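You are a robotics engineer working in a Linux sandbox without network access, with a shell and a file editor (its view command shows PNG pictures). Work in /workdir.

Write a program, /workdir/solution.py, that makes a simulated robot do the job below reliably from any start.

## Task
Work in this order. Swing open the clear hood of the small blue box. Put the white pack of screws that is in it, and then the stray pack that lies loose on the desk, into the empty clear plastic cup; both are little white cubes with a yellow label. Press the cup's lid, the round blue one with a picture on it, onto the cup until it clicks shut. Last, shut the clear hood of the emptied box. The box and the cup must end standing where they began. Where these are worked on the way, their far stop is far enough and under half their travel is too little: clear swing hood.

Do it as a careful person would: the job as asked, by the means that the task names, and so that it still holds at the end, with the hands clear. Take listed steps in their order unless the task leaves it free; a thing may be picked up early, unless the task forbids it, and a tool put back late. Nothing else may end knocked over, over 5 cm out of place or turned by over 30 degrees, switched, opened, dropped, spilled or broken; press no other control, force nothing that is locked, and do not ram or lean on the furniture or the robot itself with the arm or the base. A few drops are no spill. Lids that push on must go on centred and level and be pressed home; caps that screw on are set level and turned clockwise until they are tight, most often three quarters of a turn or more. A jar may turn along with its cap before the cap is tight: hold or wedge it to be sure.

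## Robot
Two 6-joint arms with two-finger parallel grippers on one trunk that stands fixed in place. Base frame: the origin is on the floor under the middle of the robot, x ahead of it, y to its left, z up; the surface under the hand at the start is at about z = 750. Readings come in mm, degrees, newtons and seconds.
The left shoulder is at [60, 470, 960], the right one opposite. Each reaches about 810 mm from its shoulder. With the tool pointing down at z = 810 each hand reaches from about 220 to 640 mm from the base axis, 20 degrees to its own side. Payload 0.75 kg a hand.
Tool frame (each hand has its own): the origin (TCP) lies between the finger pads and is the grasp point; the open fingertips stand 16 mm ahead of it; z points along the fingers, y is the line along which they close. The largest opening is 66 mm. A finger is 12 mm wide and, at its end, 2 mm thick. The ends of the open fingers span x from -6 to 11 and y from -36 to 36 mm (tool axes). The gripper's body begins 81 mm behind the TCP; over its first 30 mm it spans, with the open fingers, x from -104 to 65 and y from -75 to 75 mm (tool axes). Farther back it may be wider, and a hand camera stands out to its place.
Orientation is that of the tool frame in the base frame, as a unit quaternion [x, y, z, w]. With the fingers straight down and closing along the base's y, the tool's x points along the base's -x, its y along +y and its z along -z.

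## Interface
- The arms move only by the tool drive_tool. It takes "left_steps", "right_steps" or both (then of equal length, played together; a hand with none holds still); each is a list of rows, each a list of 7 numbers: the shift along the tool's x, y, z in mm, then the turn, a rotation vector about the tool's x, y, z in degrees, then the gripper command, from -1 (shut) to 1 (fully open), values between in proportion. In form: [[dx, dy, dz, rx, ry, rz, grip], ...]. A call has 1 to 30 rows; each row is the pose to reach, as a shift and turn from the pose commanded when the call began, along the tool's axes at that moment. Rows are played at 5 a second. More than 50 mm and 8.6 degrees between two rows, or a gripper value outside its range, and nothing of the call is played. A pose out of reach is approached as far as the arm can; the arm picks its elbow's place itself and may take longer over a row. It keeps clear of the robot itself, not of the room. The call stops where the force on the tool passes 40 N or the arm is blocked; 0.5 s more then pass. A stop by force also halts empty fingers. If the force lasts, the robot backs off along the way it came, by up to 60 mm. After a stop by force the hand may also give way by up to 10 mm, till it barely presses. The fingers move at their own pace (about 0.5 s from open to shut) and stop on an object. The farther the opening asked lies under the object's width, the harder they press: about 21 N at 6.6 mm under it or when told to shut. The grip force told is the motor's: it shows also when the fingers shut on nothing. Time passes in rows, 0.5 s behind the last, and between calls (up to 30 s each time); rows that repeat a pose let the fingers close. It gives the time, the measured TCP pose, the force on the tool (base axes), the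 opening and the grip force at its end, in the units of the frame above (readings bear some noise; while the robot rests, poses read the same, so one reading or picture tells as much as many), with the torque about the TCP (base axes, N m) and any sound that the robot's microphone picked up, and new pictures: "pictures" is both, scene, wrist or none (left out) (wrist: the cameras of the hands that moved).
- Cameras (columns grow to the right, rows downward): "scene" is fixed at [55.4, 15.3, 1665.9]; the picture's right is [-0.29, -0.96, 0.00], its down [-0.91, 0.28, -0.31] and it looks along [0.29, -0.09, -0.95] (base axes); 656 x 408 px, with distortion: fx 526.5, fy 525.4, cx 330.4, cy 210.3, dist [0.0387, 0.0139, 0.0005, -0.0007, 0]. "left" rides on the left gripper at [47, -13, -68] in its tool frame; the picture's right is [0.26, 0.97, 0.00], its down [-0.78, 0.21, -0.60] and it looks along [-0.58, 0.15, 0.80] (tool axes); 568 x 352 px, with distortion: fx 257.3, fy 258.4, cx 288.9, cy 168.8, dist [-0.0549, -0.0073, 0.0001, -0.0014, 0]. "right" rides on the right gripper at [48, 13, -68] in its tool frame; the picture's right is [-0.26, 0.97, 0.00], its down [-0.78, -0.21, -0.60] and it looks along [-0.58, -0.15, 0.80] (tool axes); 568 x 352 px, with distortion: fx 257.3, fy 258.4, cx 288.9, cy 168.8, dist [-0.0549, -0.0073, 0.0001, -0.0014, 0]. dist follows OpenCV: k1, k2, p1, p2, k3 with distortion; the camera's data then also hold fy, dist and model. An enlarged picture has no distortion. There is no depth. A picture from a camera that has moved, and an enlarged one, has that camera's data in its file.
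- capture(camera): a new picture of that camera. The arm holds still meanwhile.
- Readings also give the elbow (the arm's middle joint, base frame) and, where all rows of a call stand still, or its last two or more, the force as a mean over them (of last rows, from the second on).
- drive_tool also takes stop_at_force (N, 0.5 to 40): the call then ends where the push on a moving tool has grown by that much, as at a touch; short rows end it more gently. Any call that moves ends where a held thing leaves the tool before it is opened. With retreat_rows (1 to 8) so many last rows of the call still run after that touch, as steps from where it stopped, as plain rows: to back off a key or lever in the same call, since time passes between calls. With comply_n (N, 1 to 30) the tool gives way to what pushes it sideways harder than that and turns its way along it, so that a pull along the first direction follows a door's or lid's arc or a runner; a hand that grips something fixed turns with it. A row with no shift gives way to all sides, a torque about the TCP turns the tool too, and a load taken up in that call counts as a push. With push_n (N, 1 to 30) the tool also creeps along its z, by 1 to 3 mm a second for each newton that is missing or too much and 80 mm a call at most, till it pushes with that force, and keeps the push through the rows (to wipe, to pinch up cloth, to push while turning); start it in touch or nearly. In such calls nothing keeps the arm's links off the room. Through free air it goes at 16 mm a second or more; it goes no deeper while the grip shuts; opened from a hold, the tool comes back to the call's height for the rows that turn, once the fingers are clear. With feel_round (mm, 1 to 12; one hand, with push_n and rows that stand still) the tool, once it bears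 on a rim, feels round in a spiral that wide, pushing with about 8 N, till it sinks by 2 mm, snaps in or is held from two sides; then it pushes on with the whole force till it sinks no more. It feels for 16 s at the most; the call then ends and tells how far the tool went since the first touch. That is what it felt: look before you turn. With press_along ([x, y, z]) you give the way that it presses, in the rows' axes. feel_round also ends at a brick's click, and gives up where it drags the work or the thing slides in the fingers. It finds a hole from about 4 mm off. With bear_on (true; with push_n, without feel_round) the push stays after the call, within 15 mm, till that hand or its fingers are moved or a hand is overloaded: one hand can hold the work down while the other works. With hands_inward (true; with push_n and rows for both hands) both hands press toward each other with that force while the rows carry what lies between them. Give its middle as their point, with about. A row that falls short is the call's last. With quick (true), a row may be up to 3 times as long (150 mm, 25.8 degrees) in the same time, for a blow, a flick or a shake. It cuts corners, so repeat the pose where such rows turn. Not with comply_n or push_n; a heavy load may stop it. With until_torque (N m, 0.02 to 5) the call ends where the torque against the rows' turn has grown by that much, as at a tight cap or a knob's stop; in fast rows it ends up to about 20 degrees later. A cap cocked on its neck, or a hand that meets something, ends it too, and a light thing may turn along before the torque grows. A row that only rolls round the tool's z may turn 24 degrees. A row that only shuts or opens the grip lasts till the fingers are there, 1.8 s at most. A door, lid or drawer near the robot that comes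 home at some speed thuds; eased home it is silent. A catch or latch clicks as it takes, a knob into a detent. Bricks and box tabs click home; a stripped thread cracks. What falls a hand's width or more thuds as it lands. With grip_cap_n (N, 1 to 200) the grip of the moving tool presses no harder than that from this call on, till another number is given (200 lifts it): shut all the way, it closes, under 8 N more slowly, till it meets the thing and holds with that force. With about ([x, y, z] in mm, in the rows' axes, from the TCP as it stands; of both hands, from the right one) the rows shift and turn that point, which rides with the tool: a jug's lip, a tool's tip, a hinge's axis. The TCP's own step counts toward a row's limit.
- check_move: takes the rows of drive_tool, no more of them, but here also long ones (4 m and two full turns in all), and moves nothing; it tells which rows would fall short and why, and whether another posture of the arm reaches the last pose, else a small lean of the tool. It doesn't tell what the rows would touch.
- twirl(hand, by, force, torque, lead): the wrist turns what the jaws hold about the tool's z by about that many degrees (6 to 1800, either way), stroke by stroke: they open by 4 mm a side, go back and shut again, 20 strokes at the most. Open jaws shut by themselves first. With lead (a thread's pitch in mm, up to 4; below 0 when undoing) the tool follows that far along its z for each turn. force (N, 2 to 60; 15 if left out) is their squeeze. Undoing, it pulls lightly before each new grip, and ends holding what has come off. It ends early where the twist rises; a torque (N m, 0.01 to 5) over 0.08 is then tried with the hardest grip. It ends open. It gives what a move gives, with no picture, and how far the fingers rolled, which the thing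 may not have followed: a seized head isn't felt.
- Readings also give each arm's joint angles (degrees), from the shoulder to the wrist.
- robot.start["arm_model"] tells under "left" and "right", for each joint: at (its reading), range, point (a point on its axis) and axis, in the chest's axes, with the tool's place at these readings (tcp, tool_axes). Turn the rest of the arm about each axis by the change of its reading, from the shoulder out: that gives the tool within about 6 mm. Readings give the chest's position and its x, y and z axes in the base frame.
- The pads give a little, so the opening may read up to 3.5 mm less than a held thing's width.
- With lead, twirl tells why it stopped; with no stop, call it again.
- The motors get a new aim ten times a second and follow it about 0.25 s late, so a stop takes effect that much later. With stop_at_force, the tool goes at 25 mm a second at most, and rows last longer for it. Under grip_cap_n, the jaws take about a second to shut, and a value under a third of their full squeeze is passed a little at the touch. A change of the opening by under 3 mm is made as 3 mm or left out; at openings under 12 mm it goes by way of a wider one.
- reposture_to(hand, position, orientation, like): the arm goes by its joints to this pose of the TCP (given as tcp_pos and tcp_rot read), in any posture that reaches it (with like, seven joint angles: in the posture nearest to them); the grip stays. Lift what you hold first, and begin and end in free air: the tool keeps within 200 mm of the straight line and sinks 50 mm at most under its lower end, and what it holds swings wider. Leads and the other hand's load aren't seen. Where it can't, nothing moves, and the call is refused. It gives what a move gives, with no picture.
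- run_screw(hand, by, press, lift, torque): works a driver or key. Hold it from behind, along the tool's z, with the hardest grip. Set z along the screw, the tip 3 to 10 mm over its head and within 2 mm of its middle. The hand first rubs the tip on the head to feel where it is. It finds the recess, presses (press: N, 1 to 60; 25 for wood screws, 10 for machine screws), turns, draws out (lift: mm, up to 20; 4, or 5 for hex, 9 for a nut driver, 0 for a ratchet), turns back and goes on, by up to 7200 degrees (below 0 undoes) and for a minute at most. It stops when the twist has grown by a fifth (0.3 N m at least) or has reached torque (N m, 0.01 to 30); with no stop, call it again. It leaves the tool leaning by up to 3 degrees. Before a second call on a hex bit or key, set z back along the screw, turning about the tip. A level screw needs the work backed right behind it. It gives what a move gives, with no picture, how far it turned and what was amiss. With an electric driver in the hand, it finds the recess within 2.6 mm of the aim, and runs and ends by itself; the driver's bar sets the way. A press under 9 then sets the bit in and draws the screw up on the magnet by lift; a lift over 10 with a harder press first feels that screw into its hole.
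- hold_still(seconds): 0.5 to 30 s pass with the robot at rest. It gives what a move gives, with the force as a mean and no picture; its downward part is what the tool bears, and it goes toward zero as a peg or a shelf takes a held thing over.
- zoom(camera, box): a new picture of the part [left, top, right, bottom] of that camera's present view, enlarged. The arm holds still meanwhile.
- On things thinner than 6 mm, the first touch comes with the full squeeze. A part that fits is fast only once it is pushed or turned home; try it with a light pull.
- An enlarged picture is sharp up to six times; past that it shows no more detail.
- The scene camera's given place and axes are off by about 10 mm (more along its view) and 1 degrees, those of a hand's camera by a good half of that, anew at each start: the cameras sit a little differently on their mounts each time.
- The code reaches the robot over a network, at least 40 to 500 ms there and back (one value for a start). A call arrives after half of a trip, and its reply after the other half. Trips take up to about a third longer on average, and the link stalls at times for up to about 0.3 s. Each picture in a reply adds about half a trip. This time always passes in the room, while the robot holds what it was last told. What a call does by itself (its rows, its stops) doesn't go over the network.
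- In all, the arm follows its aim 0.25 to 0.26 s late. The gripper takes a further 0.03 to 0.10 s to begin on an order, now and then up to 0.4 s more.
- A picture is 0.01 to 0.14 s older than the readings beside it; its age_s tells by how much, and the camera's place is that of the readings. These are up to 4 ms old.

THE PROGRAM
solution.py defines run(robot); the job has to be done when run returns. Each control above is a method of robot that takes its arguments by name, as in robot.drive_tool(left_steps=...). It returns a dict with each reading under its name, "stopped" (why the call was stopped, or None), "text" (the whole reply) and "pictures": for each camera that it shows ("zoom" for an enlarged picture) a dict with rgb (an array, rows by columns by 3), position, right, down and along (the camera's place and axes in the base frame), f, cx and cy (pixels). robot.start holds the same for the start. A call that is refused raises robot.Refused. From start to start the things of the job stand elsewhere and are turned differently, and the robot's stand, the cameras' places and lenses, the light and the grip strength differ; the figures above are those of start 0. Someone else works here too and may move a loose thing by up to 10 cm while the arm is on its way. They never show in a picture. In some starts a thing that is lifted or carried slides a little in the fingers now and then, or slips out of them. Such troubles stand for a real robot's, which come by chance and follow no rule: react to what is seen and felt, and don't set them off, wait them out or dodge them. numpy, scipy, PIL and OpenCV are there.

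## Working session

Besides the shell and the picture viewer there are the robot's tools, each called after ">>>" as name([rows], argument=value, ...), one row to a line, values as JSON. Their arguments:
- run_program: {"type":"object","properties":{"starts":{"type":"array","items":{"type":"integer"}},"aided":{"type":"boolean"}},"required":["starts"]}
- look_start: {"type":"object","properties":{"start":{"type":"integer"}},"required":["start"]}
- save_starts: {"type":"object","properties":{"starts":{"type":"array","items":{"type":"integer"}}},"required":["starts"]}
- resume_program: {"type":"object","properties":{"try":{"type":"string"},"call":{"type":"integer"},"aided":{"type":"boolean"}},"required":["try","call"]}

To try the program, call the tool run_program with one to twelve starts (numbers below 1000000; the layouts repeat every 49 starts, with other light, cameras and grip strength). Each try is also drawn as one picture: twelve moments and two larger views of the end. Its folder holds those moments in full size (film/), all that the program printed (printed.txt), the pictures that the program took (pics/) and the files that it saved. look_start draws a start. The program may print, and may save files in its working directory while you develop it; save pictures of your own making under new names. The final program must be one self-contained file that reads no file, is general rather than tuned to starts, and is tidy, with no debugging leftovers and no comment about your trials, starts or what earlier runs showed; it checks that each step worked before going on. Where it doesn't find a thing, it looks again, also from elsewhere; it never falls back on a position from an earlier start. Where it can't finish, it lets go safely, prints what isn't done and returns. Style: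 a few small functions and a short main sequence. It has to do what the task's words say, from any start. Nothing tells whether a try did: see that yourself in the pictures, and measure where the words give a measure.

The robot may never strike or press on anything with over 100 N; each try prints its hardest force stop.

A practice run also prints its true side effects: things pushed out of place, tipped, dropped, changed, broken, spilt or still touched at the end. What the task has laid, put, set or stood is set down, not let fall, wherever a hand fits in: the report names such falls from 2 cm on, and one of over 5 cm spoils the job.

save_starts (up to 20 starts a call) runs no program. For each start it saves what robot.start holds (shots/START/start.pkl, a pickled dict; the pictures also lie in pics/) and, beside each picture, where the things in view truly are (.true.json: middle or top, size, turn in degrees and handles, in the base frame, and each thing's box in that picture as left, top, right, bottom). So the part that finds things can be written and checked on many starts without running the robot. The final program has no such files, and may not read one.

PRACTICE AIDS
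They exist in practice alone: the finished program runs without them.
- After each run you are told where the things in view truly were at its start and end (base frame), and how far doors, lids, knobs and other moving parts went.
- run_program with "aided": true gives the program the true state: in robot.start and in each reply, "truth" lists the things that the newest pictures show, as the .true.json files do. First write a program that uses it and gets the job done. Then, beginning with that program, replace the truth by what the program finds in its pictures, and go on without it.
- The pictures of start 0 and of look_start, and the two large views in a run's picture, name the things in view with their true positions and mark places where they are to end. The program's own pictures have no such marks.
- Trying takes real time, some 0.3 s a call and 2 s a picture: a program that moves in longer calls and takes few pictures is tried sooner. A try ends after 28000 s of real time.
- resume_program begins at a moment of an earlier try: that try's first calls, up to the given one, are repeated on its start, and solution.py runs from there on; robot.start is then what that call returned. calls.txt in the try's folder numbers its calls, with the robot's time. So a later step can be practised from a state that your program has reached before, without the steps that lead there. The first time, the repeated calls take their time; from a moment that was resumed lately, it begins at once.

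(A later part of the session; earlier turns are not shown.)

```bash
cd /workdir && cat src/e_job.py
```

```text
# ---------------------------------------------------------------- finding things and ways to them

class Job:
    """The two hands, what each thing may look like, where it was last seen, and where it has to end."""

    def __init__(self, robot):
        self.robot, self.things, self.homes, self.misses, self.troubles = robot, {}, {}, [], 0
        self.wanted = {"box": [BOX], "lid": [LID, FALLEN], "cup": [CUP], "stray": [PACK, TIPPED]}
        self.untouched = True       # the box's pack has not been reached for yet
        self.left, self.right = Hand(robot, "left"), Hand(robot, "right")

    def use(self, hand):
        (self.right if hand is self.left else self.left).park()
        return hand

    def others(self, *names):
        return [thing for name, thing in self.things.items() if name not in names]

    def place(self, name, pos, kind=None):
        kind = kind or self.things[name].kind
        self.things[name] = self.things[name]._replace(kind=kind, pos=at_height(pos, kind.level))

    def see(self, hand, name, radius=20):
        sight = hand.sight(self.things[name], radius)
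        if sight is None:
            self.misses.append((name, self.things[name].pos))
        self.things[name] = must(sight, f"the {name} is not where it was")
        return sight


def scene_views(job, centres):
    overview = View(job.robot.capture(camera="scene")["pictures"]["scene"])
    return [View(job.robot.zoom(camera="scene", box=overview.window(centre, 160))["pictures"]["zoom"])
            for centre in centres]


def overlook(job, point):
    """Bring the nearer hand to where its camera has a point well in view."""
    hand = job.use(job.left if point[1] >= 0 else job.right)
    rot = attitude(hand.bearing(point))
    hand.travel(at_height(point, CRUISE + 80) + 150 * backward(rot), rot)
    return hand


def hand_views(job, centres):
    return [overlook(job, centre).look(centre, 160) for centre in centres]


def survey(job, viewer):
    """Search the whole desk for the things, and set their places right by a close look at the box."""
    centres = [vec(x, y, DESK + 50) for y in (200, 0, -200, -400) for x in (290, 490)]
    views, found = viewer(job, centres), {}
    for name, kinds in job.wanted.items():
        avoid = [sight for other, sight in found.items() if (name, other) != ("pack", "box")]
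        sights = [recognise(view, kind, centre, 145, avoid, 0.7 if viewer is scene_views else 3)
                  for view, centre in zip(views, centres) for kind in kinds]

        def merit(sight):
            missed = sum(apart(sight.pos, pos) < 45 for missing, pos in job.misses if missing == name)
            return sight.match * 0.8 ** missed - min(apart(sight.pos, job.things.get(name, sight).pos), 100) / 800

        sight = max(sights, key=merit)
        log('survey', name, sight.kind.level, sight.pos, np.array(sorted(s.match for s in sights)[-6:]) * 100, TRUTH(job.robot, sight)) #DBG
        must(sight.match > sight.kind.least, f"the {name} is not to be seen")
        found[name] = sight._replace(pos=at_height(sight.pos, sight.kind.level), rot=turn([0, 0, heading(sight.rot[:, 0])]))
    job.things.update(found)
    shift = view_box(job).pos - found.pop("box").pos
    for name, sight in found.items():
        job.place(name, sight.pos + shift)
    job.see(overlook(job, job.things["cup"].pos), "cup", 40)


def backward(rot):
    """The level direction away from where a hand's camera looks."""
    return unit(at_height(rot[:, 0], 0))


def choose(hand, places, rots, things, opening, slide=0):
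    """The first attitude in which the hand reaches each place of its fingertips and keeps clear of the things.

    It may have to slide up to the first place from so far back.
    """
    points = hull(opening) + TIP
    for margin, span in product((16, 7), SPAN):
        for rot in rots:
            tcps = [place - rot @ TIP for place in places]
            tcps += [hand.drawn_in(over, rot) for tcp in tcps for over in (tcp - 55 * rot[:, 2], at_height(tcp, CRUISE))]
            if all(clearance(tcp + points @ rot.T, things) > margin for tcp in tcps + [tcps[0] + slide * backward(rot)]) and all(
                    hand.reaches(tcp, rot, span + 1) for tcp in tcps):
                return rot
    return None


def attitudes(hand, point, pitches, yaws=range(0, 360, 15)):
    """Attitudes in the order of liking: upright first, and facing away from the shoulder."""
    bearing = hand.bearing(point)
    pairs = [((yaw - bearing + 180) % 360 - 180, pitch) for yaw in yaws for pitch in pitches]
    pairs.sort(key=lambda pair: abs(pair[0]) + 10 * abs(pair[1]))
    return [attitude(bearing + yaw, pitch) for yaw, pitch in pairs if abs(yaw) <= 95]


def home_in(job, hand, name, rot, gaps):
    """Come down on a thing along the fingers, looking at it from each of these distances."""
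    thing = job.things[name]
    hand.travel(thing.pos - gaps[0] * rot[:, 2], rot)
    thing = job.see(hand, name, 55)
    for gap in gaps[1:]:
        hand.move(hand.drawn_in(thing.pos - gap * rot[:, 2], rot), rot)
        thing = job.see(hand, name)
    return thing


def on_box(box, x, z, y=0):
    """A point measured from the middle of the hood's axis."""
    return box.pos + box.rot @ [x, y, HINGE + z]


def free_spots(job, name, near, room):
    """Places on the desk before the box with this much room round them, the near and roomy ones first.

    After trouble the order is stirred, so that a bad choice is not repeated.
    """
    corner = at_height(job.things["box"].pos, DESK)
    spots = [corner + [x, y, 0] for x in range(-170, -49, 20) for y in range(-400, 1, 20)]
    rated = [(spot, clearance(spot, job.others(name))) for spot in spots]
    rated.sort(key=lambda pair: apart(pair[0], near) - 3 * min(pair[1], 85) + np.random.uniform(0, 30 * job.troubles))
    return [spot for spot, free in rated if free > room]


# ---------------------------------------------------------------- taking and setting down

SLIDE = 24.0                # how far beside a round thing the fingers come down


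def close_on(job, hand, name, force):
    """Shut the fingers on a thing and note how it sits in them."""
    thing = job.things[name]
    width = hand.grip(0, force)
    must(thing.kind.width - 8 < width < thing.kind.width + 3, f"the {name} is not in the fingers")
    hand.load = Load(name, (thing.pos - hand.pos) @ hand.rot, -np.degrees(np.arcsin(hand.rot[2, 0])))


def release(job, hand, back):
    """Open the fingers where they are and draw them back; the thing is taken to stand where it was held."""
    job.place(hand.load.name, hand.pos + hand.rot @ hand.load.offset)
    hand.load = None
    hand.grip(min(hand.width + 16, OPEN))
    hand.move(hand.pos + back, step=8)
    hand.opening = OPEN


def way_to(job, hand, name, pitches, thing=None):
    """The attitude in which to take a thing, or one that would lie so; a pack is taken by two of its sides."""
    thing = thing or job.things[name]
    yaws = heading(thing.rot[:, 0]) + np.arange(0, 360, 90 if thing.kind.square else 15)
    tips = at_height(thing.pos, max(thing.kind.top - 11, DESK + 2))
    return choose(hand, [tips], attitudes(hand, tips, pitches, yaws), job.others(name),
                  min(thing.kind.width + 18, OPEN), SLIDE if name == "lid" else 0)


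def spot_for(job, hand, kind):
    """A spot for what the hand holds where the right hand can take it from above: its pose there, and the hand's attitude."""
    name, _, pitch = hand.load
    for lean, spot in product((0, 15), free_spots(job, name, hand.pos, 55)):
        rot = choose(hand, [spot + 10 * UP], attitudes(hand, spot, [min(pitch, 50)]), job.others(name), OPEN)
        if rot is not None:
            thing = Sight(kind, at_height(spot, kind.level), turn([0, 0, heading(rot[:, 1])]), (), 1)
            if way_to(job, job.right, name, [lean], thing) is not None:
                return thing, rot
    raise Trouble(f"there is no room for the {name}")


def set_down(job, hand):
    name, offset, _ = hand.load
    kind = job.things[name].kind
    thing, rot = spot_for(job, hand, PACK if kind is BOXED else FALLEN if kind is LID else kind)
    place = thing.pos + 2 * UP - rot @ offset
    hand.travel(place + 25 * UP, rot)
    hand.move(place, rot, 6)
    job.things[name] = thing
    release(job, hand, 45 * UP)


def pinch(job, hand, name, rot, depth, force):
    """Take a round thing by its rim; the fingers come down beside it and slide in level."""
    hand.opening = OPEN
    thing = home_in(job, hand, name, rot, (110, 55))
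    aside, depth = SLIDE * backward(rot), min(depth, thing.pos[2] - DESK - 2)
    hand.move(thing.pos + aside + 8 * UP - rot @ TIP, rot)
    hand.move(thing.pos + aside - depth * UP - rot @ TIP, rot, 6, within=1.5)
    thing = job.things[name] = hand.sight(thing, 10) or thing
    hand.move(thing.pos - depth * UP - rot @ TIP, rot, 5)
    close_on(job, hand, name, force)
    return thing


# ---------------------------------------------------------------- the hood

def arch(angle):
    return outline(np.insert(ARCH, 1, 0, 1), 240)[:, 0] @ turn([0, angle, 0]).T


def stance(job, things):
    """How the left hand gets at the hood, one finger before it and one behind.

    Gives a function from the fingertips' place and the lean back about the hood's axis to the
    tool's pose, and the least lean.
    """
    box, points = job.things["box"], hull(OPEN)
    for margin, least, side, pitch in product((16, 6), (20, 10, 0), (0, -22, 22), (0, 10, 20)):
        def pose(x, z, lean):
            rot = box.rot @ turn([0, -lean, 0]) @ attitude(-90, pitch)
            return on_box(box, x, z, side) - rot @ TIP, rot

        pos, rot = pose(-8, 12, least + 18)
        if clearance(pos + (points + TIP) @ rot.T, things) > margin and job.left.reaches(*pose(20, 45, least)):
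            return pose, least
    raise Trouble("there is no way to the hood")


def view_box(job):
    """Look at the box from the side, where the hood's angle shows."""
    hand = job.use(job.left)
    hand.opening = OPEN
    fresh = apart(hand.pos, job.things["box"].pos) > 100
    for offset in ([-45, 0, 165], [-20, 0, 122])[not fresh:]:
        rot = stance(job, [])[0](0, 0, 25)[1]
        hand.travel(on_box(job.things["box"], 0, -15) - rot @ offset, rot)
        box = job.see(hand, "box", 45 if fresh else 30)
    job.homes.setdefault("box", box.pos)
    return box


def twist_hood(job, angle, push):
    """Bear down with the open fingers astride the hood and turn it past its catch; then slide the box home."""
    hand, box, (place, least) = job.left, job.things["box"], stance(job, job.others("box", "pack"))
    leans = np.linspace(least + max(angle, 0), least - min(angle, 0), int(abs(angle) / 3) + 1)
    points = arch(box.extra[0] + leans[0])
    level = max(z for z in np.arange(0, 35, 0.5) if np.ptp(points[points[:, 2] > z, 0]) > OPEN)
    chord = points[points[:, 2] > level, 0]

    def pose(lean, gap=0, shift=0):
        x, _, z = turn([0, -lean, 0]) @ [(chord.min() + chord.max()) / 2, 0, level + gap]
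        pos, rot = place(x, z, lean)
        return pos + shift, rot

    hand.move(*pose(leans[0], 60))
    hand.move(*pose(leans[0], 5), 8)
    hand.follow([pose(leans[0])] * 2, push / 3)
    for lean in leans:
        hand.follow([pose(lean)], push)
        log('twist', lean, hand.pos - pose(lean)[0], vec(*hand.reply['left_contact_force']), STATE(job.robot)[:1]) #DBG
        if hand.clicked and angle < 0:
            break
    way = job.homes["box"] - box.pos
    hand.follow([pose(lean, 0, part * way) for part in np.linspace(0, 1, 6)], 6)
    hand.move(*pose(lean, 55, way), 8)
    job.place("box", job.homes["box"])


def roll_hood(job, first, last):
    """Take the loose hood along with the shut fingertips, from one angle off the upright to another."""
    hand, (place, least) = job.left, stance(job, job.others("box", "pack"))
    points = arch(job.things["box"].extra[0])
    radius = np.interp(first, np.degrees(np.arctan2(points[:, 0], points[:, 2])), np.linalg.norm(points, axis=1))

    def pose(angle, gap):
        x, _, z = turn([0, angle, 0]) @ UP * (radius + gap)
        return place(x, z, least + 5)

    hand.opening = 0
    hand.move(*pose(first, 35))
    hand.move(*pose(first, 4), 7)
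    hand.follow([pose(angle, -5) for angle in np.r_[first, np.linspace(first, last, 15)]], 0)
    log('roll', last, hand.pos - pose(last, 0)[0], vec(*hand.reply['left_contact_force']), STATE(job.robot)[:1]) #DBG
    hand.move(*pose(last, 8), 6)
    hand.move(at_height(hand.pos, DESK + 135))


def open_hood(job):
    bring_cup(job)
    pushes, at_stop = iter((18, 24, 28, 28)), False
    for _ in range(9):
        angle = view_box(job).extra[0]
        if at_stop and angle > HOOD_TRAVEL - 7:
            return
        at_stop = angle > HOOD_TRAVEL - 25
        if angle < 10:
            twist_hood(job, 22, must(next(pushes, None), "the hood's catch does not give"))
        else:
            roll_hood(job, 6, 6 + min(45, HOOD_TRAVEL + 10 - angle))
    raise Trouble("the hood does not open")


def shut_hood(job):
    pushes = iter((14, 20, 26))
    for _ in range(9):
        box = view_box(job)
        angle = box.extra[0]
        if angle > 14:
            job.left.clicked = False
            roll_hood(job, -8, -8 - min(42, angle))
        elif not job.left.clicked:
            twist_hood(job, -13 - angle, must(next(pushes, None), "the hood's catch does not take"))
        elif apart(box.pos, job.homes["box"]) > 8:
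            twist_hood(job, 0, 8)
        else:
            return
    raise Trouble("the hood does not shut")


# ---------------------------------------------------------------- the packs

ANY_PITCH = (0, 15, -15, 30, -30, 40, -40)


def in_box(job):
    """Is the box's pack still in it?"""
    return job.untouched or "pack" in job.things and apart(job.things["pack"].pos, job.things["box"].pos) < 35


def aim_at_label(job, hand):
    """Find the box's pack by its label, as the hand sees it on its way in."""
    pack = job.things["pack"]
    view = hand.look(pack.pos - 10 * UP, 45)
    label = max((snap(view, label_model, pack.pos + pack.rot @ [0, y, z], pack.rot, [1.5, 6, 3, 2, 2, 2], 14)
                 for y, z in product((-10, -5, 0, 5, 10), (-4, 0, 4))), key=lambda sight: sight.match)
    log('label', label.pos - pack.pos, turn_of(label.rot @ pack.rot.T), label.match) #DBG
    return label.pos - pack.pos if label.match > 0.5 else np.zeros(3)


def unbox(job):
    """Draw the pack out from under the open hood and set it on the desk."""
    if job.things["box"].extra[0] < HOOD_TRAVEL - 7:
        open_hood(job)
    bring_cup(job)
    hand = job.use(job.left)
    box = home_in(job, hand, "box", job.things["box"].rot @ attitude(0, 30), (150, 105))
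    job.things["pack"] = box._replace(kind=BOXED, pos=at_height(box.pos, BOXED.level))
    job.wanted["pack"], job.untouched = [PACK, TIPPED], False
    pack, box = job.see(hand, "pack", 25), box._replace(pos=hand.recall(BOX))
    x, y, _ = (pack.pos - box.pos) @ box.rot
    log('pack in box', x, y, heading(box.rot.T @ job.things['pack'].rot[:, 0])) #DBG
    rot = box.rot @ attitude(0, 57)
    grasp = on_box(box, min(x - 2, -6), -23, y) - rot @ [0, 0, 16]
    hand.opening = 40
    hand.move(grasp - 75 * rot[:, 2], rot)
    hand.move(grasp - 35 * rot[:, 2], rot)
    shift = aim_at_label(job, hand)
    grasp, job.things["pack"] = grasp + shift, pack._replace(pos=pack.pos + shift)
    hand.move(grasp - 27 * rot[:, 2], rot, 6, within=1.2)
    hand.move(grasp, rot, 6)
    LOOK(job, hand, job.things['pack'].pos) #DBG
    close_on(job, hand, "pack", 16)
    hand.move(grasp - 60 * rot[:, 2] + 2 * UP, rot, 6)
    hand.move(hand.pos + 70 * UP, box.rot @ attitude(0, 45))
    set_down(job, hand)


def take_pack(job, hand, name, rot):
    job.use(hand)
    hand.opening = OPEN
    pack = home_in(job, hand, name, rot, (160, 90, 45))
    rot = turn([0, 0, (heading(pack.rot[:, 0]) - heading(rot[:, 1]) + 45) % 90 - 45]) @ rot
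    grasp = at_height(pack.pos, pack.kind.top - 11) - rot @ TIP
    hand.opening = 44
    hand.move(grasp - 20 * rot[:, 2], rot, within=1.5)
    hand.move(grasp, rot, 6)
    close_on(job, hand, name, 16)
    hand.move(grasp - 45 * rot[:, 2] + 5 * UP, rot, 8)


def move_pack(job, name):
    """Fetch a pack from where it lies awkwardly to a free spot."""
    for hand in (job.right, job.left):
        rot = way_to(job, hand, name, ANY_PITCH)
        if rot is not None:
            take_pack(job, hand, name, rot)
            return set_down(job, hand)


def shows_in_cup(job, hand, name):
    """Does a look into the cup bear out that this pack lies in it? The second pack covers the first."""
    cup = job.things["cup"]
    view = hand.look(cup.pos - 35 * UP, 45)
    first, second = (recognise(view, kind, cup.pos, 8, lean=8).match for kind in STACKED)
    log('incup', first, second, STATE(job.robot)) #DBG
    return max(first, second) > 0.3 if name == "pack" else first < max(0.75, second + 0.1)


def put_in_cup(job, name):
    """Let a pack go inside the cup's mouth, as deep as the fingers fit."""
    if in_box(job):
        unbox(job)
    bring_cup(job)
    hand = job.right
    if way_to(job, hand, name, ANY_PITCH[:3]) is None:
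        move_pack(job, name)
    take_pack(job, hand, name, must(way_to(job, hand, name, ANY_PITCH[:3]), f"there is no way to the {name}"))
    rot = must(over_cup(job), "there is no way to the cup")
    cup = home_in(job, hand, "cup", rot, (105, 55))
    hand.move(cup.pos + 20 * UP - rot @ TIP, rot, within=1.5)
    _s = recognise(hand.look(cup.pos, 48), CUP, cup.pos, 20); log('lowcup', _s.pos - cup.pos, _s.match) #DBG
    hand.move(cup.pos - 4 * UP - rot @ TIP, rot, 6)
    must(hand.width > 15, f"the {name} has left the fingers")
    hand.load = None
    hand.grip(hand.width + 7)
    hand.move(cup.pos + 30 * UP - rot @ TIP, rot, 8)
    hand.opening = OPEN
    hand.move(hand.drawn_in(cup.pos + 62 * UP + 35 * backward(rot), rot), rot)
    must(shows_in_cup(job, hand, name), f"the {name} is not in the cup")
    del job.things[name], job.wanted[name]


# ---------------------------------------------------------------- the cup and its lid

def over_cup(job):
    return way_to(job, job.right, "cup", (0, 10))


def before_box(job, thing):
    """Would the left hand meet this thing while it reaches into the box?"""
    box = job.things["box"]
    return clearance(on_box(box, -10, -23) + hull(OPEN) @ (box.rot @ attitude(0, 57)).T, [thing]) < 22


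def way_for_cup(job, spots):
    """The first of these spots to which the right hand can carry the cup low, and its attitude for that."""
    cup, others = job.things["cup"], job.others("cup")
    for spot in spots:
        way = np.linspace(cup.pos, at_height(spot, cup.pos[2]), 13)
        if clearance(way[2:-2] * [1, 1, 0], others) > cup.kind.radius:
            rot = choose(job.right, way[::6] - 10 * UP, attitudes(job.right, cup.pos, range(0, 51, 10)), others, OPEN, SLIDE)
            if rot is not None:
                return spot, rot
    raise Trouble("there is no way for the cup")


def carry_cup(job, spots):
    hand, (spot, rot) = job.use(job.right), way_for_cup(job, spots)
    cup = pinch(job, hand, "cup", rot, 10, 8)
    job.homes.setdefault("cup", cup.pos)
    start, place = hand.pos, hand.pos + at_height(spot - cup.pos, 0)
    hand.move(start + 15 * UP, rot, 5)
    hand.move(place + 15 * UP, rot, 10)
    hand.move(place, rot, 4)
    release(job, hand, -45 * rot[:, 2])
    must(apart(home_in(job, hand, "cup", rot, [55]).pos, spot) < 10, "the cup is not where it was set")


def suits_cup(job, spot, pitches):
    """With the cup on this spot, could the hands get at it, into the full box and at the stray pack?"""
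    trial = copy(job)
    trial.things = dict(job.things)
    trial.place("cup", spot)
    if way_to(trial, job.right, "cup", pitches) is None or in_box(job) and before_box(job, trial.things["cup"]):
        return False
    return "stray" not in job.things or any(way_to(trial, hand, "stray", ANY_PITCH) is not None for hand in (job.right, job.left))


def bring_cup(job):
    """Stand the cup where it suits, with some play, unless it does so where it is."""
    cup, play = job.things["cup"], (vec(6, 10, 0), vec(-8, -4, 0), vec(5, -8, 0))
    if not suits_cup(job, cup.pos, (0, 10)):
        carry_cup(job, (spot for spot in free_spots(job, "cup", cup.pos, 65)
                        if all(suits_cup(job, spot + shift, [0]) for shift in play)))


def return_cup(job):
    if "cup" in job.homes and apart(job.homes["cup"], job.things["cup"].pos) > 10:
        carry_cup(job, [job.homes["cup"]])


def lay_lid(job):
    """Take the lid and lay it on the cup, centred and level."""
    bring_cup(job)
    hand = job.use(job.right)
    ways = ([way_to(job, hand, name, [pitch]) for name in ("lid", "cup")] for pitch in (0, 10, 20, 30))
    rot, above = must(next((way for way in ways if way[0] is not None and way[1] is not None), None), "there is no way for the lid")
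    cup = home_in(job, hand, "cup", above, (90, 35))
    lid = pinch(job, hand, "lid", rot, 9, 16)
    if lid.kind is LID:
        job.things["stand"] = lid._replace(kind=STAND)
    hand.move(hand.pos + 30 * UP, rot, 6)
    cup = cup._replace(pos=hand.recall(CUP))
    hand.travel(cup.pos + 45 * UP, above)
    middle = hand.pos + hand.rot @ hand.load.offset
    held = snap(hand.look(middle, 45), lid_model, middle, hand.rot @ rot.T, [3, 3, 3, 5, 5, .01], 12)
    log('held', (held.pos - hand.pos) @ hand.rot, hand.load.offset, turn_of(held.rot), held.match) #DBG
    must(held.match > LID.least, "the lid has shifted in the fingers")
    rot = turn(np.degrees(np.cross(above @ hand.rot.T @ held.rot[:, 2], UP))) @ above
    seat = at_height(cup.pos, SEALED.level + 1.5) - rot @ hand.rot.T @ (held.pos - hand.pos)
    hand.move(seat + 12 * UP, rot, 6, within=1)
    hand.clicked = False
    hand.move(seat, rot, 3)
    hand.follow([(seat, rot)] * 2, 7)
    log('probe', hand.pos - seat, vec(*hand.reply['right_contact_force'])) #DBG
    must(hand.pos[2] > seat[2] - 6, "the cup is not under the lid")
    hand.follow([(seat, rot)] * 2, 1)
    log('lid', hand.pos - seat, vec(*hand.reply['right_contact_force']), hand.width, STATE(job.robot)) #DBG
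    release(job, hand, 35 * UP)
    del job.things["lid"], job.wanted["lid"]
    job.wanted["cup"] = [SEALED, FALLEN]
    job.place("cup", cup.pos, SEALED)


def press_lid(job):
    """Press on the middle of the lid with the fingertips, harder and harder, till it clicks."""
    hand, rot = job.use(job.right), must(over_cup(job), "there is no way to the cup")
    touch = home_in(job, hand, "cup", rot, [50]).pos - rot @ TIP
    hand.opening = 30
    hand.move(touch + 15 * UP, rot, within=1.5)
    hand.move(touch + 3 * UP, rot, 4)
    for push in (4, 8, 12, 16, 19, 22, 25, 27, 29, 31):
        hand.follow([(touch, rot)] * 2, push)
        log('press', push, hand.pos - touch, vec(*hand.reply['right_contact_force']), STATE(job.robot)[-2:]) #DBG
        if hand.clicked:
            break
    hand.follow([(touch, rot)] * 2, 4)
    hand.move(touch + 40 * UP, rot, 8)
    hand.opening = OPEN


def shut_cup(job):
    if job.things["cup"].kind is FALLEN:
        del job.wanted["cup"]
        job.wanted.update(lid=[FALLEN], cup=[CUP])
        raise Trouble("the lid has come off the cup")
    if "lid" in job.wanted:
        lay_lid(job)
    if not job.right.clicked:
        press_lid(job)
    must(job.right.clicked, "the lid does not click")
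    home_in(job, job.right, "cup", must(over_cup(job), "there is no way to the cup"), [50])


# ---------------------------------------------------------------- the job

def let_go(job, hand):
    """Set down what a hand still holds, and take the hand away."""
    if hand.load and hand.grip(0, 8) < 12:
        job.place(hand.load.name, hand.pos)
        hand.load = None
    if hand.load and hand.load.name == "cup":
        hand.move(at_height(hand.pos, job.things["cup"].kind.level - (hand.rot @ hand.load.offset)[2]), step=4)
        release(job, hand, 40 * UP)
    if not hand.load and hand.opening == 0 and hand.width > 12:
        hand.grip(min(hand.width + 10, OPEN))
    if hand.pos[2] < CRUISE - 30:
        hand.move(hand.pos - 60 * hand.rot[:, 2], step=8)
    if hand.load:
        set_down(job, hand)
    hand.opening = OPEN
    hand.park()


def attempt(job, step):
    """Do a step; after trouble clear the hands, find the things anew, by turns with other cameras, and try again."""
    job.troubles = 0
    for viewer in (None if job.things else scene_views, scene_views, scene_views, hand_views, scene_views, hand_views):
        try:
            if viewer:
                let_go(job, job.left)
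                let_go(job, job.right)
                survey(job, viewer)
            step(job)
            return True
        except (Trouble, job.robot.Refused) as trouble:
            print("Trouble:", trouble)
            job.troubles += 1
            log('TROUBLE', trouble, STATE(job.robot)) #DBG
    return False


def run(robot):
    job = Job(robot)
    steps = [("open the hood", open_hood),
             ("put the box's pack into the cup", lambda job: put_in_cup(job, "pack")),
             ("put the stray pack into the cup", lambda job: put_in_cup(job, "stray")),
             ("press the lid onto the cup", shut_cup),
             ("stand the cup where it began", return_cup),
             ("shut the hood", shut_hood)]
    while steps and attempt(job, steps[0][1]):
        steps.pop(0)
    for hand in (job.left, job.right):
        with suppress(Trouble, robot.Refused):
            let_go(job, hand)
    print("Not done: " + ", ".join(words for words, _ in steps) if steps else "Done.")
```

```bash
cd /workdir && cat src/b_see.py src/c_things.py
```

```text
# ---------------------------------------------------------------- pictures

# Short straight pieces (n, 2, 3) of a thing's outline that show in a channel of the picture. They are
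# "signed" if the channel is higher on their inner side; a change by "faint" counts as half an edge.
Edges = namedtuple("Edges", "pieces channel signed faint weight")
Sight = namedtuple("Sight", "kind pos rot extra match")


class View:
    """A picture without distortion, in log brightness, with its camera's place and axes."""

    def __init__(self, picture):
        self.place = vec(*picture["position"])
        self.axes = np.array([picture[name] for name in ("right", "down", "along")], float)
        self.focal = vec(picture["f"], picture.get("fy", picture["f"]))
        self.centre = vec(picture["cx"], picture["cy"])
        rgb = np.ascontiguousarray(picture["rgb"])
        if picture.get("dist") is not None:
            lens = np.r_[np.c_[np.diag(self.focal), self.centre], [[0, 0, 1]]]
            rgb = cv2.undistort(rgb, lens, vec(*picture["dist"]))
        self.size = vec(*rgb.shape[1::-1])
        self.light = light = np.log(cv2.GaussianBlur(rgb.astype(np.float32), (0, 0), 0.8) + 20)
        self.channels = {"grey": light.mean(2), "blue": light[..., 2] - light[..., :2].mean(2),
                         "red": light[..., 0]}

    def moved(self, pos, rot):
        """The same picture with its camera carried along by a turn and a shift."""
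        view = copy(self)
        view.place, view.axes = pos + rot @ self.place, self.axes @ rot.T
        return view

    def pixel(self, points):
        local = (points - self.place) @ self.axes.T
        return local[..., :2] / np.maximum(local[..., 2:], 1) * self.focal + self.centre

    def scale(self, point):
        """Pixels per mm at a point."""
        return self.focal[0] / max((point - self.place) @ self.axes[2], 1)

    def window(self, point, radius):
        """The part of the picture around a point, for zoom."""
        half = np.minimum(radius * self.scale(point), self.size / 2)
        middle = np.clip(self.pixel(point), half, self.size - half)
        return [int(v) for v in np.r_[middle - half, middle + half]]

    def sample(self, channel, pixels):
        return cv2.remap(self.channels[channel], pixels.astype(np.float32), None, cv2.INTER_LINEAR,
                         borderValue=np.nan)


def outline(corners, count):
    """A line through the corners in short pieces; counterclockwise, its inner side is the enclosed one."""
    corners = np.array(corners, float)
    run = np.r_[0, np.cumsum(np.linalg.norm(np.diff(corners, axis=0), axis=1))]
    marks = np.linspace(0, run[-1], count + 1)
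    points = np.stack([np.interp(marks, run, c) for c in corners.T], -1)
    return np.stack([points[:-1], points[1:]], 1)


def circle(radius, z):
    angles = np.linspace(0, 2 * np.pi, 61)
    points = np.c_[radius * np.cos(angles), radius * np.sin(angles), z + 0 * angles]
    return np.stack([points[:-1], points[1:]], 1)


def rectangle(x, y, z, corner):
    """The straight sides of a rounded rectangle with these half sizes."""
    half = np.r_[outline([[corner - x, -y, z], [x - corner, -y, z]], 14),
                 outline([[x, corner - y, z], [x, y - corner, z]], 14)]
    return np.r_[half, half * [-1, -1, 1]]


def alignment(slope, edges):
    """Slopes (complex) as marks up to 1 long; those of unsigned edges point to twice their angle."""
    power = 1 if edges.signed else 2
    slope = np.where(np.isfinite(slope), slope, 0)
    return slope ** power / (np.abs(slope) ** power + edges.faint ** power)


def scan(view, shape, around, radius, yaws, avoid):
    """The best few poses of a shape that lies level near a point, found in a straightened top view."""
    cell = max(0.5, 1 / view.scale(around))
    size = max(apart(edges.pieces, [0, 0]).max() for edges in shape) + 2
    marks = np.arange(-radius - size, radius + size, cell)
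    plane = np.stack([*np.meshgrid(marks, marks), np.zeros((len(marks),) * 2)], -1) + around
    pixels, maps = view.pixel(plane), np.zeros((len(yaws), *plane.shape[:2]), np.float32)
    for edges in shape:
        down, right = np.gradient(view.sample(edges.channel, pixels))
        field = alignment(2 * (right + 1j * down), edges)
        for total, yaw in zip(maps, yaws):
            ends = edges.pieces @ turn([0, 0, yaw]).T
            normal = unit(ends[:, 1] - ends[:, 0]) @ [1j, -1, 0]
            kernel = np.zeros((2 * int(size / cell) + 1,) * 2, complex)
            spots = np.rint(ends.mean(1)[:, 1::-1] / cell).astype(int) + len(kernel) // 2
            np.add.at(kernel, tuple(spots.T), normal ** (2 - edges.signed) * edges.weight / len(ends))
            total += sum(cv2.filter2D(part(field), -1, part(kernel), borderType=0) for part in (np.real, np.imag))
    maps = gaussian_filter(maps, (0, 0.8 / cell, 0.8 / cell))
    maps[:, apart(plane, around) > radius] = -1
    for other in avoid:
        maps[:, apart(plane, other.pos) < other.kind.radius] = -1
        if other.kind.name == "lid":
            maps[:, apart(pixels, view.pixel(other.pos)) < other.kind.radius * view.scale(other.pos)] = -1
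    poses = []
    for _ in range(3):
        yaw, row, column = np.unravel_index(maps.argmax(), maps.shape)
        poses.append((plane[row, column], turn([0, 0, yaws[yaw]])))
        maps[:, apart(plane, plane[row, column]) < 6] = -1
    return poses


def snap(view, model, pos, rot, spread, reach, extra=()):
    """Pull a model's outline onto the edges within reach (pixels) of it.

    model(eye, *extra) lists its Edges as seen from a place in its own axes. spread says how sure
    the given values are: x, y, z, the three turns and the extra ones.
    """
    spread, eye = vec(*spread), (view.place - pos) @ rot

    def state(x):
        x = x * spread
        return pos + x[:3], turn(x[3:6]) @ rot, extra + x[6:]

    def drawn(x):
        p, r, more = state(x)
        return view.pixel(np.concatenate([edges.pieces for edges in model(eye, *more)]) @ r.T + p)

    shape, x = model(eye, *extra), np.zeros(len(spread))
    cuts = np.cumsum([len(edges.pieces) for edges in shape])[:-1]
    for width in np.geomspace(reach, 1.2, 9):
        ends = drawn(x)
        middle, along = ends.mean(1), unit(ends[:, 1] - ends[:, 0] + 1e-9)
        normal, steps = along[:, ::-1] * [1, -1], np.linspace(-2, 2, 25) * width
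        probes = middle[:, None] + steps[:, None] * normal[:, None]
        pull, trust, match = [], [], 0
        for edges, at, n, a in zip(shape, *(np.split(v, cuts) for v in (probes, normal, along))):
            across, lengthwise = (view.sample(edges.channel, at + d[:, None])
                                  - view.sample(edges.channel, at - d[:, None]) for d in (n, a))
            mark = np.maximum(alignment(across + 1j * lengthwise, edges).real, 0)
            near = np.exp(-0.5 * (steps / width) ** 2)
            share = np.nan_to_num(mark * across ** 2) * near
            pull.append(share @ steps / (share.sum(1) + 1e-9))
            trust.append((mark * near).max(1) * edges.weight * 100 / len(at))
            match += edges.weight * np.mean(alignment(across + 1j * lengthwise, edges).real @ near) / near.sum()
        pull, trust = np.concatenate(pull), np.concatenate(trust)
        slopes = np.array([((drawn(x + d) - ends).mean(1) * normal).sum(1) for d in 0.01 * np.eye(len(x))]) * 100
        step = 0 * x
        for _ in range(4):
            weighted = slopes * trust / (width ** 2 + 4 * (pull - step @ slopes) ** 2)
            step = np.linalg.solve(weighted @ slopes.T + np.eye(len(x)), weighted @ pull - x)
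        x = x + step
    return Sight(None, *state(x), match)


# ---------------------------------------------------------------- what the things look like

HINGE = 30.0                # the hood's axis above the tray's rim
HOOD_TRAVEL = 72.0
# The shut hood's arch from its lip to its back edge, (x, z) from the axis.
ARCH = np.array([(-35.9, -26.2), (-36.4, -10), (-35.9, 0), (-34.8, 10), (-32.3, 20.2), (-27.7, 29.3), (-20.5, 35.3),
                 (-12.3, 38.9), (-5, 39.4), (3, 38.4), (12.3, 35.3), (20.5, 31.3), (28.7, 25.2), (34.8, 17.2),
                 (36.9, 10), (35.9, 2), (30.7, -4.5)])


def facing(pieces, inner, eye):
    """The pieces, run so that a point lies on their inner side as seen from the eye."""
    side = (np.cross(pieces[:, 1] - pieces[:, 0], inner - pieces[:, 0]) * (eye - pieces[:, 0])).sum(1)
    return np.where(side[:, None, None] > 0, pieces, pieces[:, ::-1])


def finger_model(eye):
    """The dark open fingers, in the tool's axes."""
    sides = ([[15.3, 48.9, -18], [8.5, 35.2, 15]], [[7.5, 33, 16], [-1, 33, 16]], [[-2, 33.1, 15], [-13.5, 36.1, -18]])
    pieces = [facing(outline(np.multiply(side, [1, way, 1]), count), vec(3, 34.5 * way, 5), eye)[:, ::-1]
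              for way in (1, -1) for side, count in zip(sides, (14, 8, 14))]
    return [Edges(np.concatenate(pieces), "grey", True, 0.1, 1)]


def pack_model(eye):
    return [Edges(rectangle(12.85, 12.85, 0, 3), "grey", True, 0.06, 1)]


def tipped_pack_model(eye):
    return [Edges(rectangle(12.85, 10.85, 0, 3), "grey", True, 0.06, 1)]


def label_model(eye):
    """The yellow label on a pack's front, from the middle of its top."""
    sides = outline([[-13, 11.7, -15], [-13, 11.7, -2], [-13, -11.7, -2], [-13, -11.7, -15]], 30)
    return [Edges(facing(sides, vec(-13, 0, -11), eye)[:, ::-1], "blue", True, 0.1, 1)]


def cup_model(eye):
    return [Edges(circle(27.2, 0), "grey", False, 0.015, 0.65), Edges(circle(18.8, -88), "grey", False, 0.015, 0.35)]


def lid_model(eye):
    return [Edges(circle(19.25, 0), "red", True, 0.04, 0.3), Edges(circle(23.15, 0), "red", True, 0.04, 0.3),
            Edges(circle(31.45, -2), "blue", True, 0.04, 0.4)]


def box_model(eye, angle=0.0):
    """The blue tray and hinge pins, and the clear hood swung open by an angle."""
    hinge, side = HINGE * UP, 5.5 * unit(np.cross([0, 1, 0], eye - HINGE * UP))
    pins = [facing(outline([[0, 32 * way, HINGE], [0, 38 * way, HINGE]], 5) + side * k, hinge, eye)
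            for way in (1, -1) for k in (1, -1)]
    arches = [outline(np.insert(ARCH, 1, y, 1), 36) for y in (-38.5, 38.5)]
    ends = [outline([[x, -36, z], [x, 36, z]], 16) for x, z in ARCH[[0, -1]]]
    ends += [outline([[-35, y, -25.6], [-14, y, -12.3]], 8) for y in (-38, 38)]
    arches, ends = (np.concatenate(part) @ turn([0, angle, 0]).T + hinge for part in (arches, ends))
    return [Edges(rectangle(39.4, 36.8, 0, 6) + [7, 0, 0], "blue", True, 0.04, 0.45),
            Edges(np.concatenate(pins), "blue", True, 0.04, 0.15),
            Edges(arches, "grey", False, 0.02, 0.2), Edges(ends, "grey", False, 0.02, 0.2)]


# level: the height of a model's origin; top: of the thing; yaws and extras: what is tried first;
# least: the match that counts as seen; lean: how well a sight tells the upright, in degrees.
Kind = namedtuple("Kind", "name model level top radius width square yaws extras least lean")
PACK = Kind("pack", pack_model, DESK + 21.5, DESK + 22, 18, 26, 10, range(-45, 45, 10), [()], 0.6, 20)
BOXED = PACK._replace(level=PACK.level + 4)
STACKED = [PACK._replace(level=DESK + 42), PACK._replace(level=DESK + 64)]      # in the tapering cup
TIPPED = BOXED._replace(model=tipped_pack_model, top=DESK + 26, yaws=range(-90, 90, 10))
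CUP = Kind("cup", cup_model, DESK + 89.5, DESK + 90, 28, 54, 0, [0], [()], 0.3, 1.0)
LID = Kind("lid", lid_model, DESK + 116, DESK + 116, 32, 63, 0, [0], [()], 0.5, 0.4)
FALLEN = LID._replace(level=DESK + 7, top=DESK + 7)
STAND = LID._replace(top=DESK + 108, radius=18, width=36)
SEALED = LID._replace(name="shut cup", level=DESK + 93, top=DESK + 93)
BOX = Kind("box", box_model, DESK + 8, DESK + 82, 55, 84, 35, range(-24, 25, 6), [(a,) for a in range(0, 73, 9)], 0.35, 1.5)


def recognise(view, kind, near, radius, avoid=(), lean=3.0):
    """The best sight of a thing near a point; its match tells whether it is there at all."""
    near, reach = at_height(near, kind.level), np.clip(2.5 * view.scale(near), 3, 14)
    flat = [edges for edges in kind.model(500 * UP) if np.abs(edges.pieces[..., 2]).max() < 5]

    def best(starts):
        sights = [snap(view, kind.model, pos, rot, [5, 5, 1.5, lean, lean, 6] + [12] * len(extra), reach, extra)
                  for pos, rot, extra in starts]
        return max(sights, key=lambda sight: sight.match)._replace(kind=kind)

    sight = best((pos, rot, kind.extras[0]) for pos, rot in scan(view, flat, near, radius, kind.yaws, avoid))
    return best((sight.pos, sight.rot, extra) for extra in kind.extras)
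```

```bash
cd /workdir && cat src/d_hand.py src/dev.py src/x_util.py; cat build.sh g.sh lg.sh
```

```text
# ---------------------------------------------------------------- hands

def hull(opening):
    """Points on the outside of a hand, from between its fingertips, in the tool's axes."""
    fingers = [(x, way * (opening / 2 + y), 16 - back) for back in range(0, 97, 8) for way in (1, -1)
               for x in (8.2 + 0.21 * back, max(-1.7 - 0.35 * back, -29)) for y in (0, min(1.5 + 0.41 * back, 24))]
    camera = product((38, 55), range(-26, 27, 13), [-64])
    body = [(x, y, z) for x in np.linspace(-104, 65, 14) for z in (-81, -130)
            for y in np.linspace(-1, 1, 11) * np.interp(x, (-104, -26, 26, 65), (26, 75, 75, 30))]
    wrist = product((-45, 0, 45), (-45, 0, 45), range(-150, -251, -25))
    return np.array([*fingers, *camera, *body, *wrist]) - TIP


def clearance(points, things):
    """How far these points keep from the arms' stand and the things, each taken as a round or square column."""
    gaps = [(points[..., ::2] - MOUNT).max(-1).min()]
    for thing in things:
        kind, beyond = thing.kind, np.abs((points - thing.pos) @ thing.rot)[..., :2] - thing.kind.square
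        beside = np.linalg.norm(np.maximum(beyond, 0), axis=-1) + kind.square - kind.width / 2
        gaps.append(np.maximum(beside, points[..., 2] - kind.top).min())
    return min(gaps)


def in_tool(view, pos, rot):
    """A view in the axes of a tool that has this pose."""
    return view.moved(-rot.T @ pos, rot.T)


# What a hand holds: its name, its place in the tool's axes, and the hand's pitch when it took it.
Load = namedtuple("Load", "name offset pitch")


class Hand(Arm):
    """An arm with its camera. Its own fingers tell it how the camera sits, and the things how the joints do."""

    def __init__(self, robot, side):
        self.pictures, self.mount, self.load = [], None, None
        self.seen, self.last, self.clues = {}, None, []
        super().__init__(robot, side)
        self.camera = in_tool(View(robot.start["pictures"][side]), *self.reading)

    def read(self, reply):
        super().read(reply)
        picture = (reply.get("pictures") or {}).get(self.side)
        if picture and self.width > OPEN - 1:
            self.pictures.append(picture)
            self.mount, self.pictured = None, self.reading

    def grip(self, opening, force=200):
        self.last = None
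        return super().grip(opening, force)

    def in_room(self, view):
        """A view given in the tool's axes, from where the camera truly is."""
        if self.mount is None:
            blend = np.mean([picture["rgb"] for picture in self.pictures], 0)
            fingers = in_tool(View({**self.pictures[-1], "rgb": blend}), *self.pictured)
            self.mount = max((snap(fingers, finger_model, vec(*shift), np.eye(3), [6, 6, 6, .4, .4, .4], 12)
                              for shift in product((-9, 0, 9), (-9, 0, 9), (-7, 7))), key=lambda sight: sight.match)
            log(self.side, 'mount', len(self.pictures), self.mount.pos, self.mount.match) #DBG
        return in_tool(view, self.mount.pos, self.mount.rot).moved(self.pos, self.rot)

    def look(self, point, radius):
        box = self.in_room(self.camera).window(point, radius)
        picture = self.robot.zoom(camera=self.side, box=box)["pictures"]["zoom"]
        return self.in_room(in_tool(View(picture), *self.reading))

    def learn(self, sight):
        """Fit the joints' offsets to all sights so far: things stand upright at a known height, and stay put.

        A sight is kept as a matrix that gives the thing's place and tilt from the offsets and a 1.
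        """
        kind, turning = sight.kind, self.jacobian[3:]
        slope = np.r_[self.jacobian[:3] + np.cross(np.radians(turning.T), sight.pos - self.pos).T, turning[:2]]
        tilt = np.degrees(np.cross(UP, sight.rot[:, 2]))[:2]
        form = np.c_[slope, np.r_[sight.pos - kind.level * UP, tilt] - slope @ self.offsets]
        self.clues += list(form[2:] / [[1.5], [kind.lean], [kind.lean]])
        if self.last is kind:
            drift = (form - self.seen[kind.name])[:2]
            if np.linalg.norm(drift @ np.r_[self.offsets, 1]) < 3 + np.linalg.norm(drift[:, :6] * PLAY):
                self.clues += list(drift / 0.8)
        self.seen[kind.name], self.last = form, kind
        before, clues = self.rot, np.r_[self.clues, np.eye(6, 7) / PLAY[:, None]]
        self.offsets = least_squares(lambda offsets: clues @ np.r_[offsets, 1], self.offsets, loss="soft_l1").x
        self.locate()
        return sight._replace(pos=self.recall(kind), rot=turn([0, 0, heading(self.rot @ before.T @ sight.rot[:, 0])]))

    def recall(self, kind):
        """Where this hand saw such a thing last, by all that it knows now."""
        return at_height(self.seen[kind.name] @ np.r_[self.offsets, 1], kind.level)

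    def sight(self, thing, radius=20):
        """Where a thing is now, if it is near where it was."""
        sight = recognise(self.look(thing.pos, thing.kind.radius + radius), thing.kind, thing.pos, radius)
        log(self.side, 'sight', sight.kind.name, sight.pos, turn_of(sight.rot), sight.extra, sight.match) #DBG
        if sight.match < thing.kind.least:
            return None
        sight = self.learn(sight)
        log('   ->', sight.pos, 'off', self.offsets, TRUTH(self.robot, sight)) #DBG
        return sight

    def travel(self, pos, rot):
        """Go up, across and down to near a pose; to and from its parking place the arm swings round drawn in."""
        watch = {"pictures": "wrist"} if len(self.pictures) < 7 else {}
        if apart(self.pos, pos) > 40:
            if self.pos[2] < CRUISE - 10:
                self.move(self.drawn_in(at_height(self.pos, CRUISE), self.rot))
            near, far = sorted((self.pos, pos), key=lambda point: apart(point, self.shoulder))
            if apart(near, self.shoulder) < 280 and abs(self.bearing(far) - self.bearing(near)) > 15:
                corner = self.shoulder + 290 * unit(at_height(far - self.shoulder, 0)) + 50 * UP
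                self.swing(corner, attitude(self.bearing(far)), **watch)
            self.swing(self.drawn_in(at_height(pos, max(pos[2], CRUISE)), rot), rot, **watch)
        self.move(self.drawn_in(pos, rot), rot, 30)

    def park(self):
        """Take the hand aside, out of the scene camera's and the other arm's way."""
        place = self.shoulder + (vec(200, -30, 80) if self.side == "left" else vec(220, -130, 80))
        if np.linalg.norm(self.pos - place) > 20:
            self.travel(place, attitude(self.bearing(place)))


# ---- practice wrapper
import pickle as _pickle, io as _io, traceback as _tb, builtins as _bi
_run = run
_REC = []
_LOG = _io.StringIO()
def log(*a):
    with np.printoptions(precision=1, suppress=True, linewidth=200):
        _bi.print('[%d]' % (len(_REC) - 1), *[round(float(x), 2) if isinstance(x, (float, np.floating)) else x for x in a], file=_LOG)
def _pack(r):
    r = dict(r)
    r['pictures'] = {c: {**p, 'rgb': cv2.imencode('.png', np.ascontiguousarray(p['rgb']), [cv2.IMWRITE_PNG_COMPRESSION, 1])[1]} for c, p in (r.get('pictures') or {}).items()}
    return r
class _Proxy:
    def __init__(s, robot):
        s._r = robot; s.start = robot.start; s.Refused = robot.Refused
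        _REC.append(('start', {}, robot.start))
    def __getattr__(s, n):
        f = getattr(s._r, n)
        def g(**kw):
            r = f(**kw); _REC.append((n, kw, {**r, 'pictures': {c: dict(p) for c, p in (r.get('pictures') or {}).items()}}))
            if r.get('stopped'): log('STOPPED', r['stopped'])
            for l in r['text'].split('\n'):
                if 'sound' in l or 'heard' in l: log('SOUND', l)
            return r
        return g
def run(robot):
    try:
        _run(_Proxy(robot))
    except Exception:
        print(_tb.format_exc()[-700:])
    finally:
        _pickle.dump([(n, k, _pack(r)) for n, k, r in _REC], open('rec.pkl', 'wb'))
        open('log.txt', 'w').write(_LOG.getvalue())


def _truth(robot):
    T = {}
    for n, k, r in _REC:
        for t in r.get('truth') or []:
            nm = t['name']
            T.setdefault(nm, {})
        for nm in {t['name'] for t in r.get('truth') or []}:
            T[nm] = [t for t in r['truth'] if t['name'] == nm]
    return T
def TRUTH(robot, s):
    nm = {'pack': 'sealed pack of screws', 'cup': 'clear water cup', 'lid': 'blue cup lid', 'shut cup': 'blue cup lid', 'box': 'clear swing hood'}[s.kind.name]
    L = _truth(robot).get(nm)
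    if not L: return ''
    t = min(L, key=lambda t: apart(t.get('pivot', t['centre']), s.pos))
    return 'TRUE err %s %s' % (np.round((s.pos - t.get('pivot', t['centre']))[:2], 1), t.get('now', ''))
def STATE(robot):
    if 'truth' not in robot.start: return ''
    r = _REC[-1][2]
    return [(t['name'].split()[-1], *((t['now'], t['pivot']) if 'now' in t else (t['centre'], t['tilt']))) for t in r.get('truth') or [] if any(w in t['name'] for w in ('hood', 'pack', 'cup')) and 'box' not in t['name']]
def LOOK(job, hand, p):
    hand.look(p, 60)
    log('LOOK', STATE(job.robot))
#!/bin/bash
cd /workdir; cat src/a_arm.py src/b_see.py src/c_things.py src/d_hand.py src/e_job.py $1 src/x_util.py src/dev.py > solution.py; python -m pyflakes solution.py 2>/dev/null; python -m py_compile solution.py
#!/bin/bash
# g.sh rundir regex from to width
grep -E "$2" /workdir/runs/$1/log.txt | awk -v a=${3:-0} -v b=${4:-9999} '{i=substr($1,2)+0; if(i>=a&&i<=b)print}' | sed 's/np.float64//g; s/\(\.[0-9][0-9]\)[0-9]*/\1/g; s/  */ /g; s/\[ /[/g; s/\.0\([],]\)/\1/g; s/TRUE err/e/' | cut -c1-${5:-130}
#!/bin/bash
# lg.sh run pattern width
for d in /workdir/runs/$1*; do echo "== $(basename $d)"; grep -E "$2" $d/log.txt | sed 's/np.float64//g; s/\(\.[0-9][0-9]\)[0-9]*/\1/g; s/  */ /g; s/\[ /[/g; s/\.0\([],]\)/\1/g' | cut -c1-${3:-160}; done
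```

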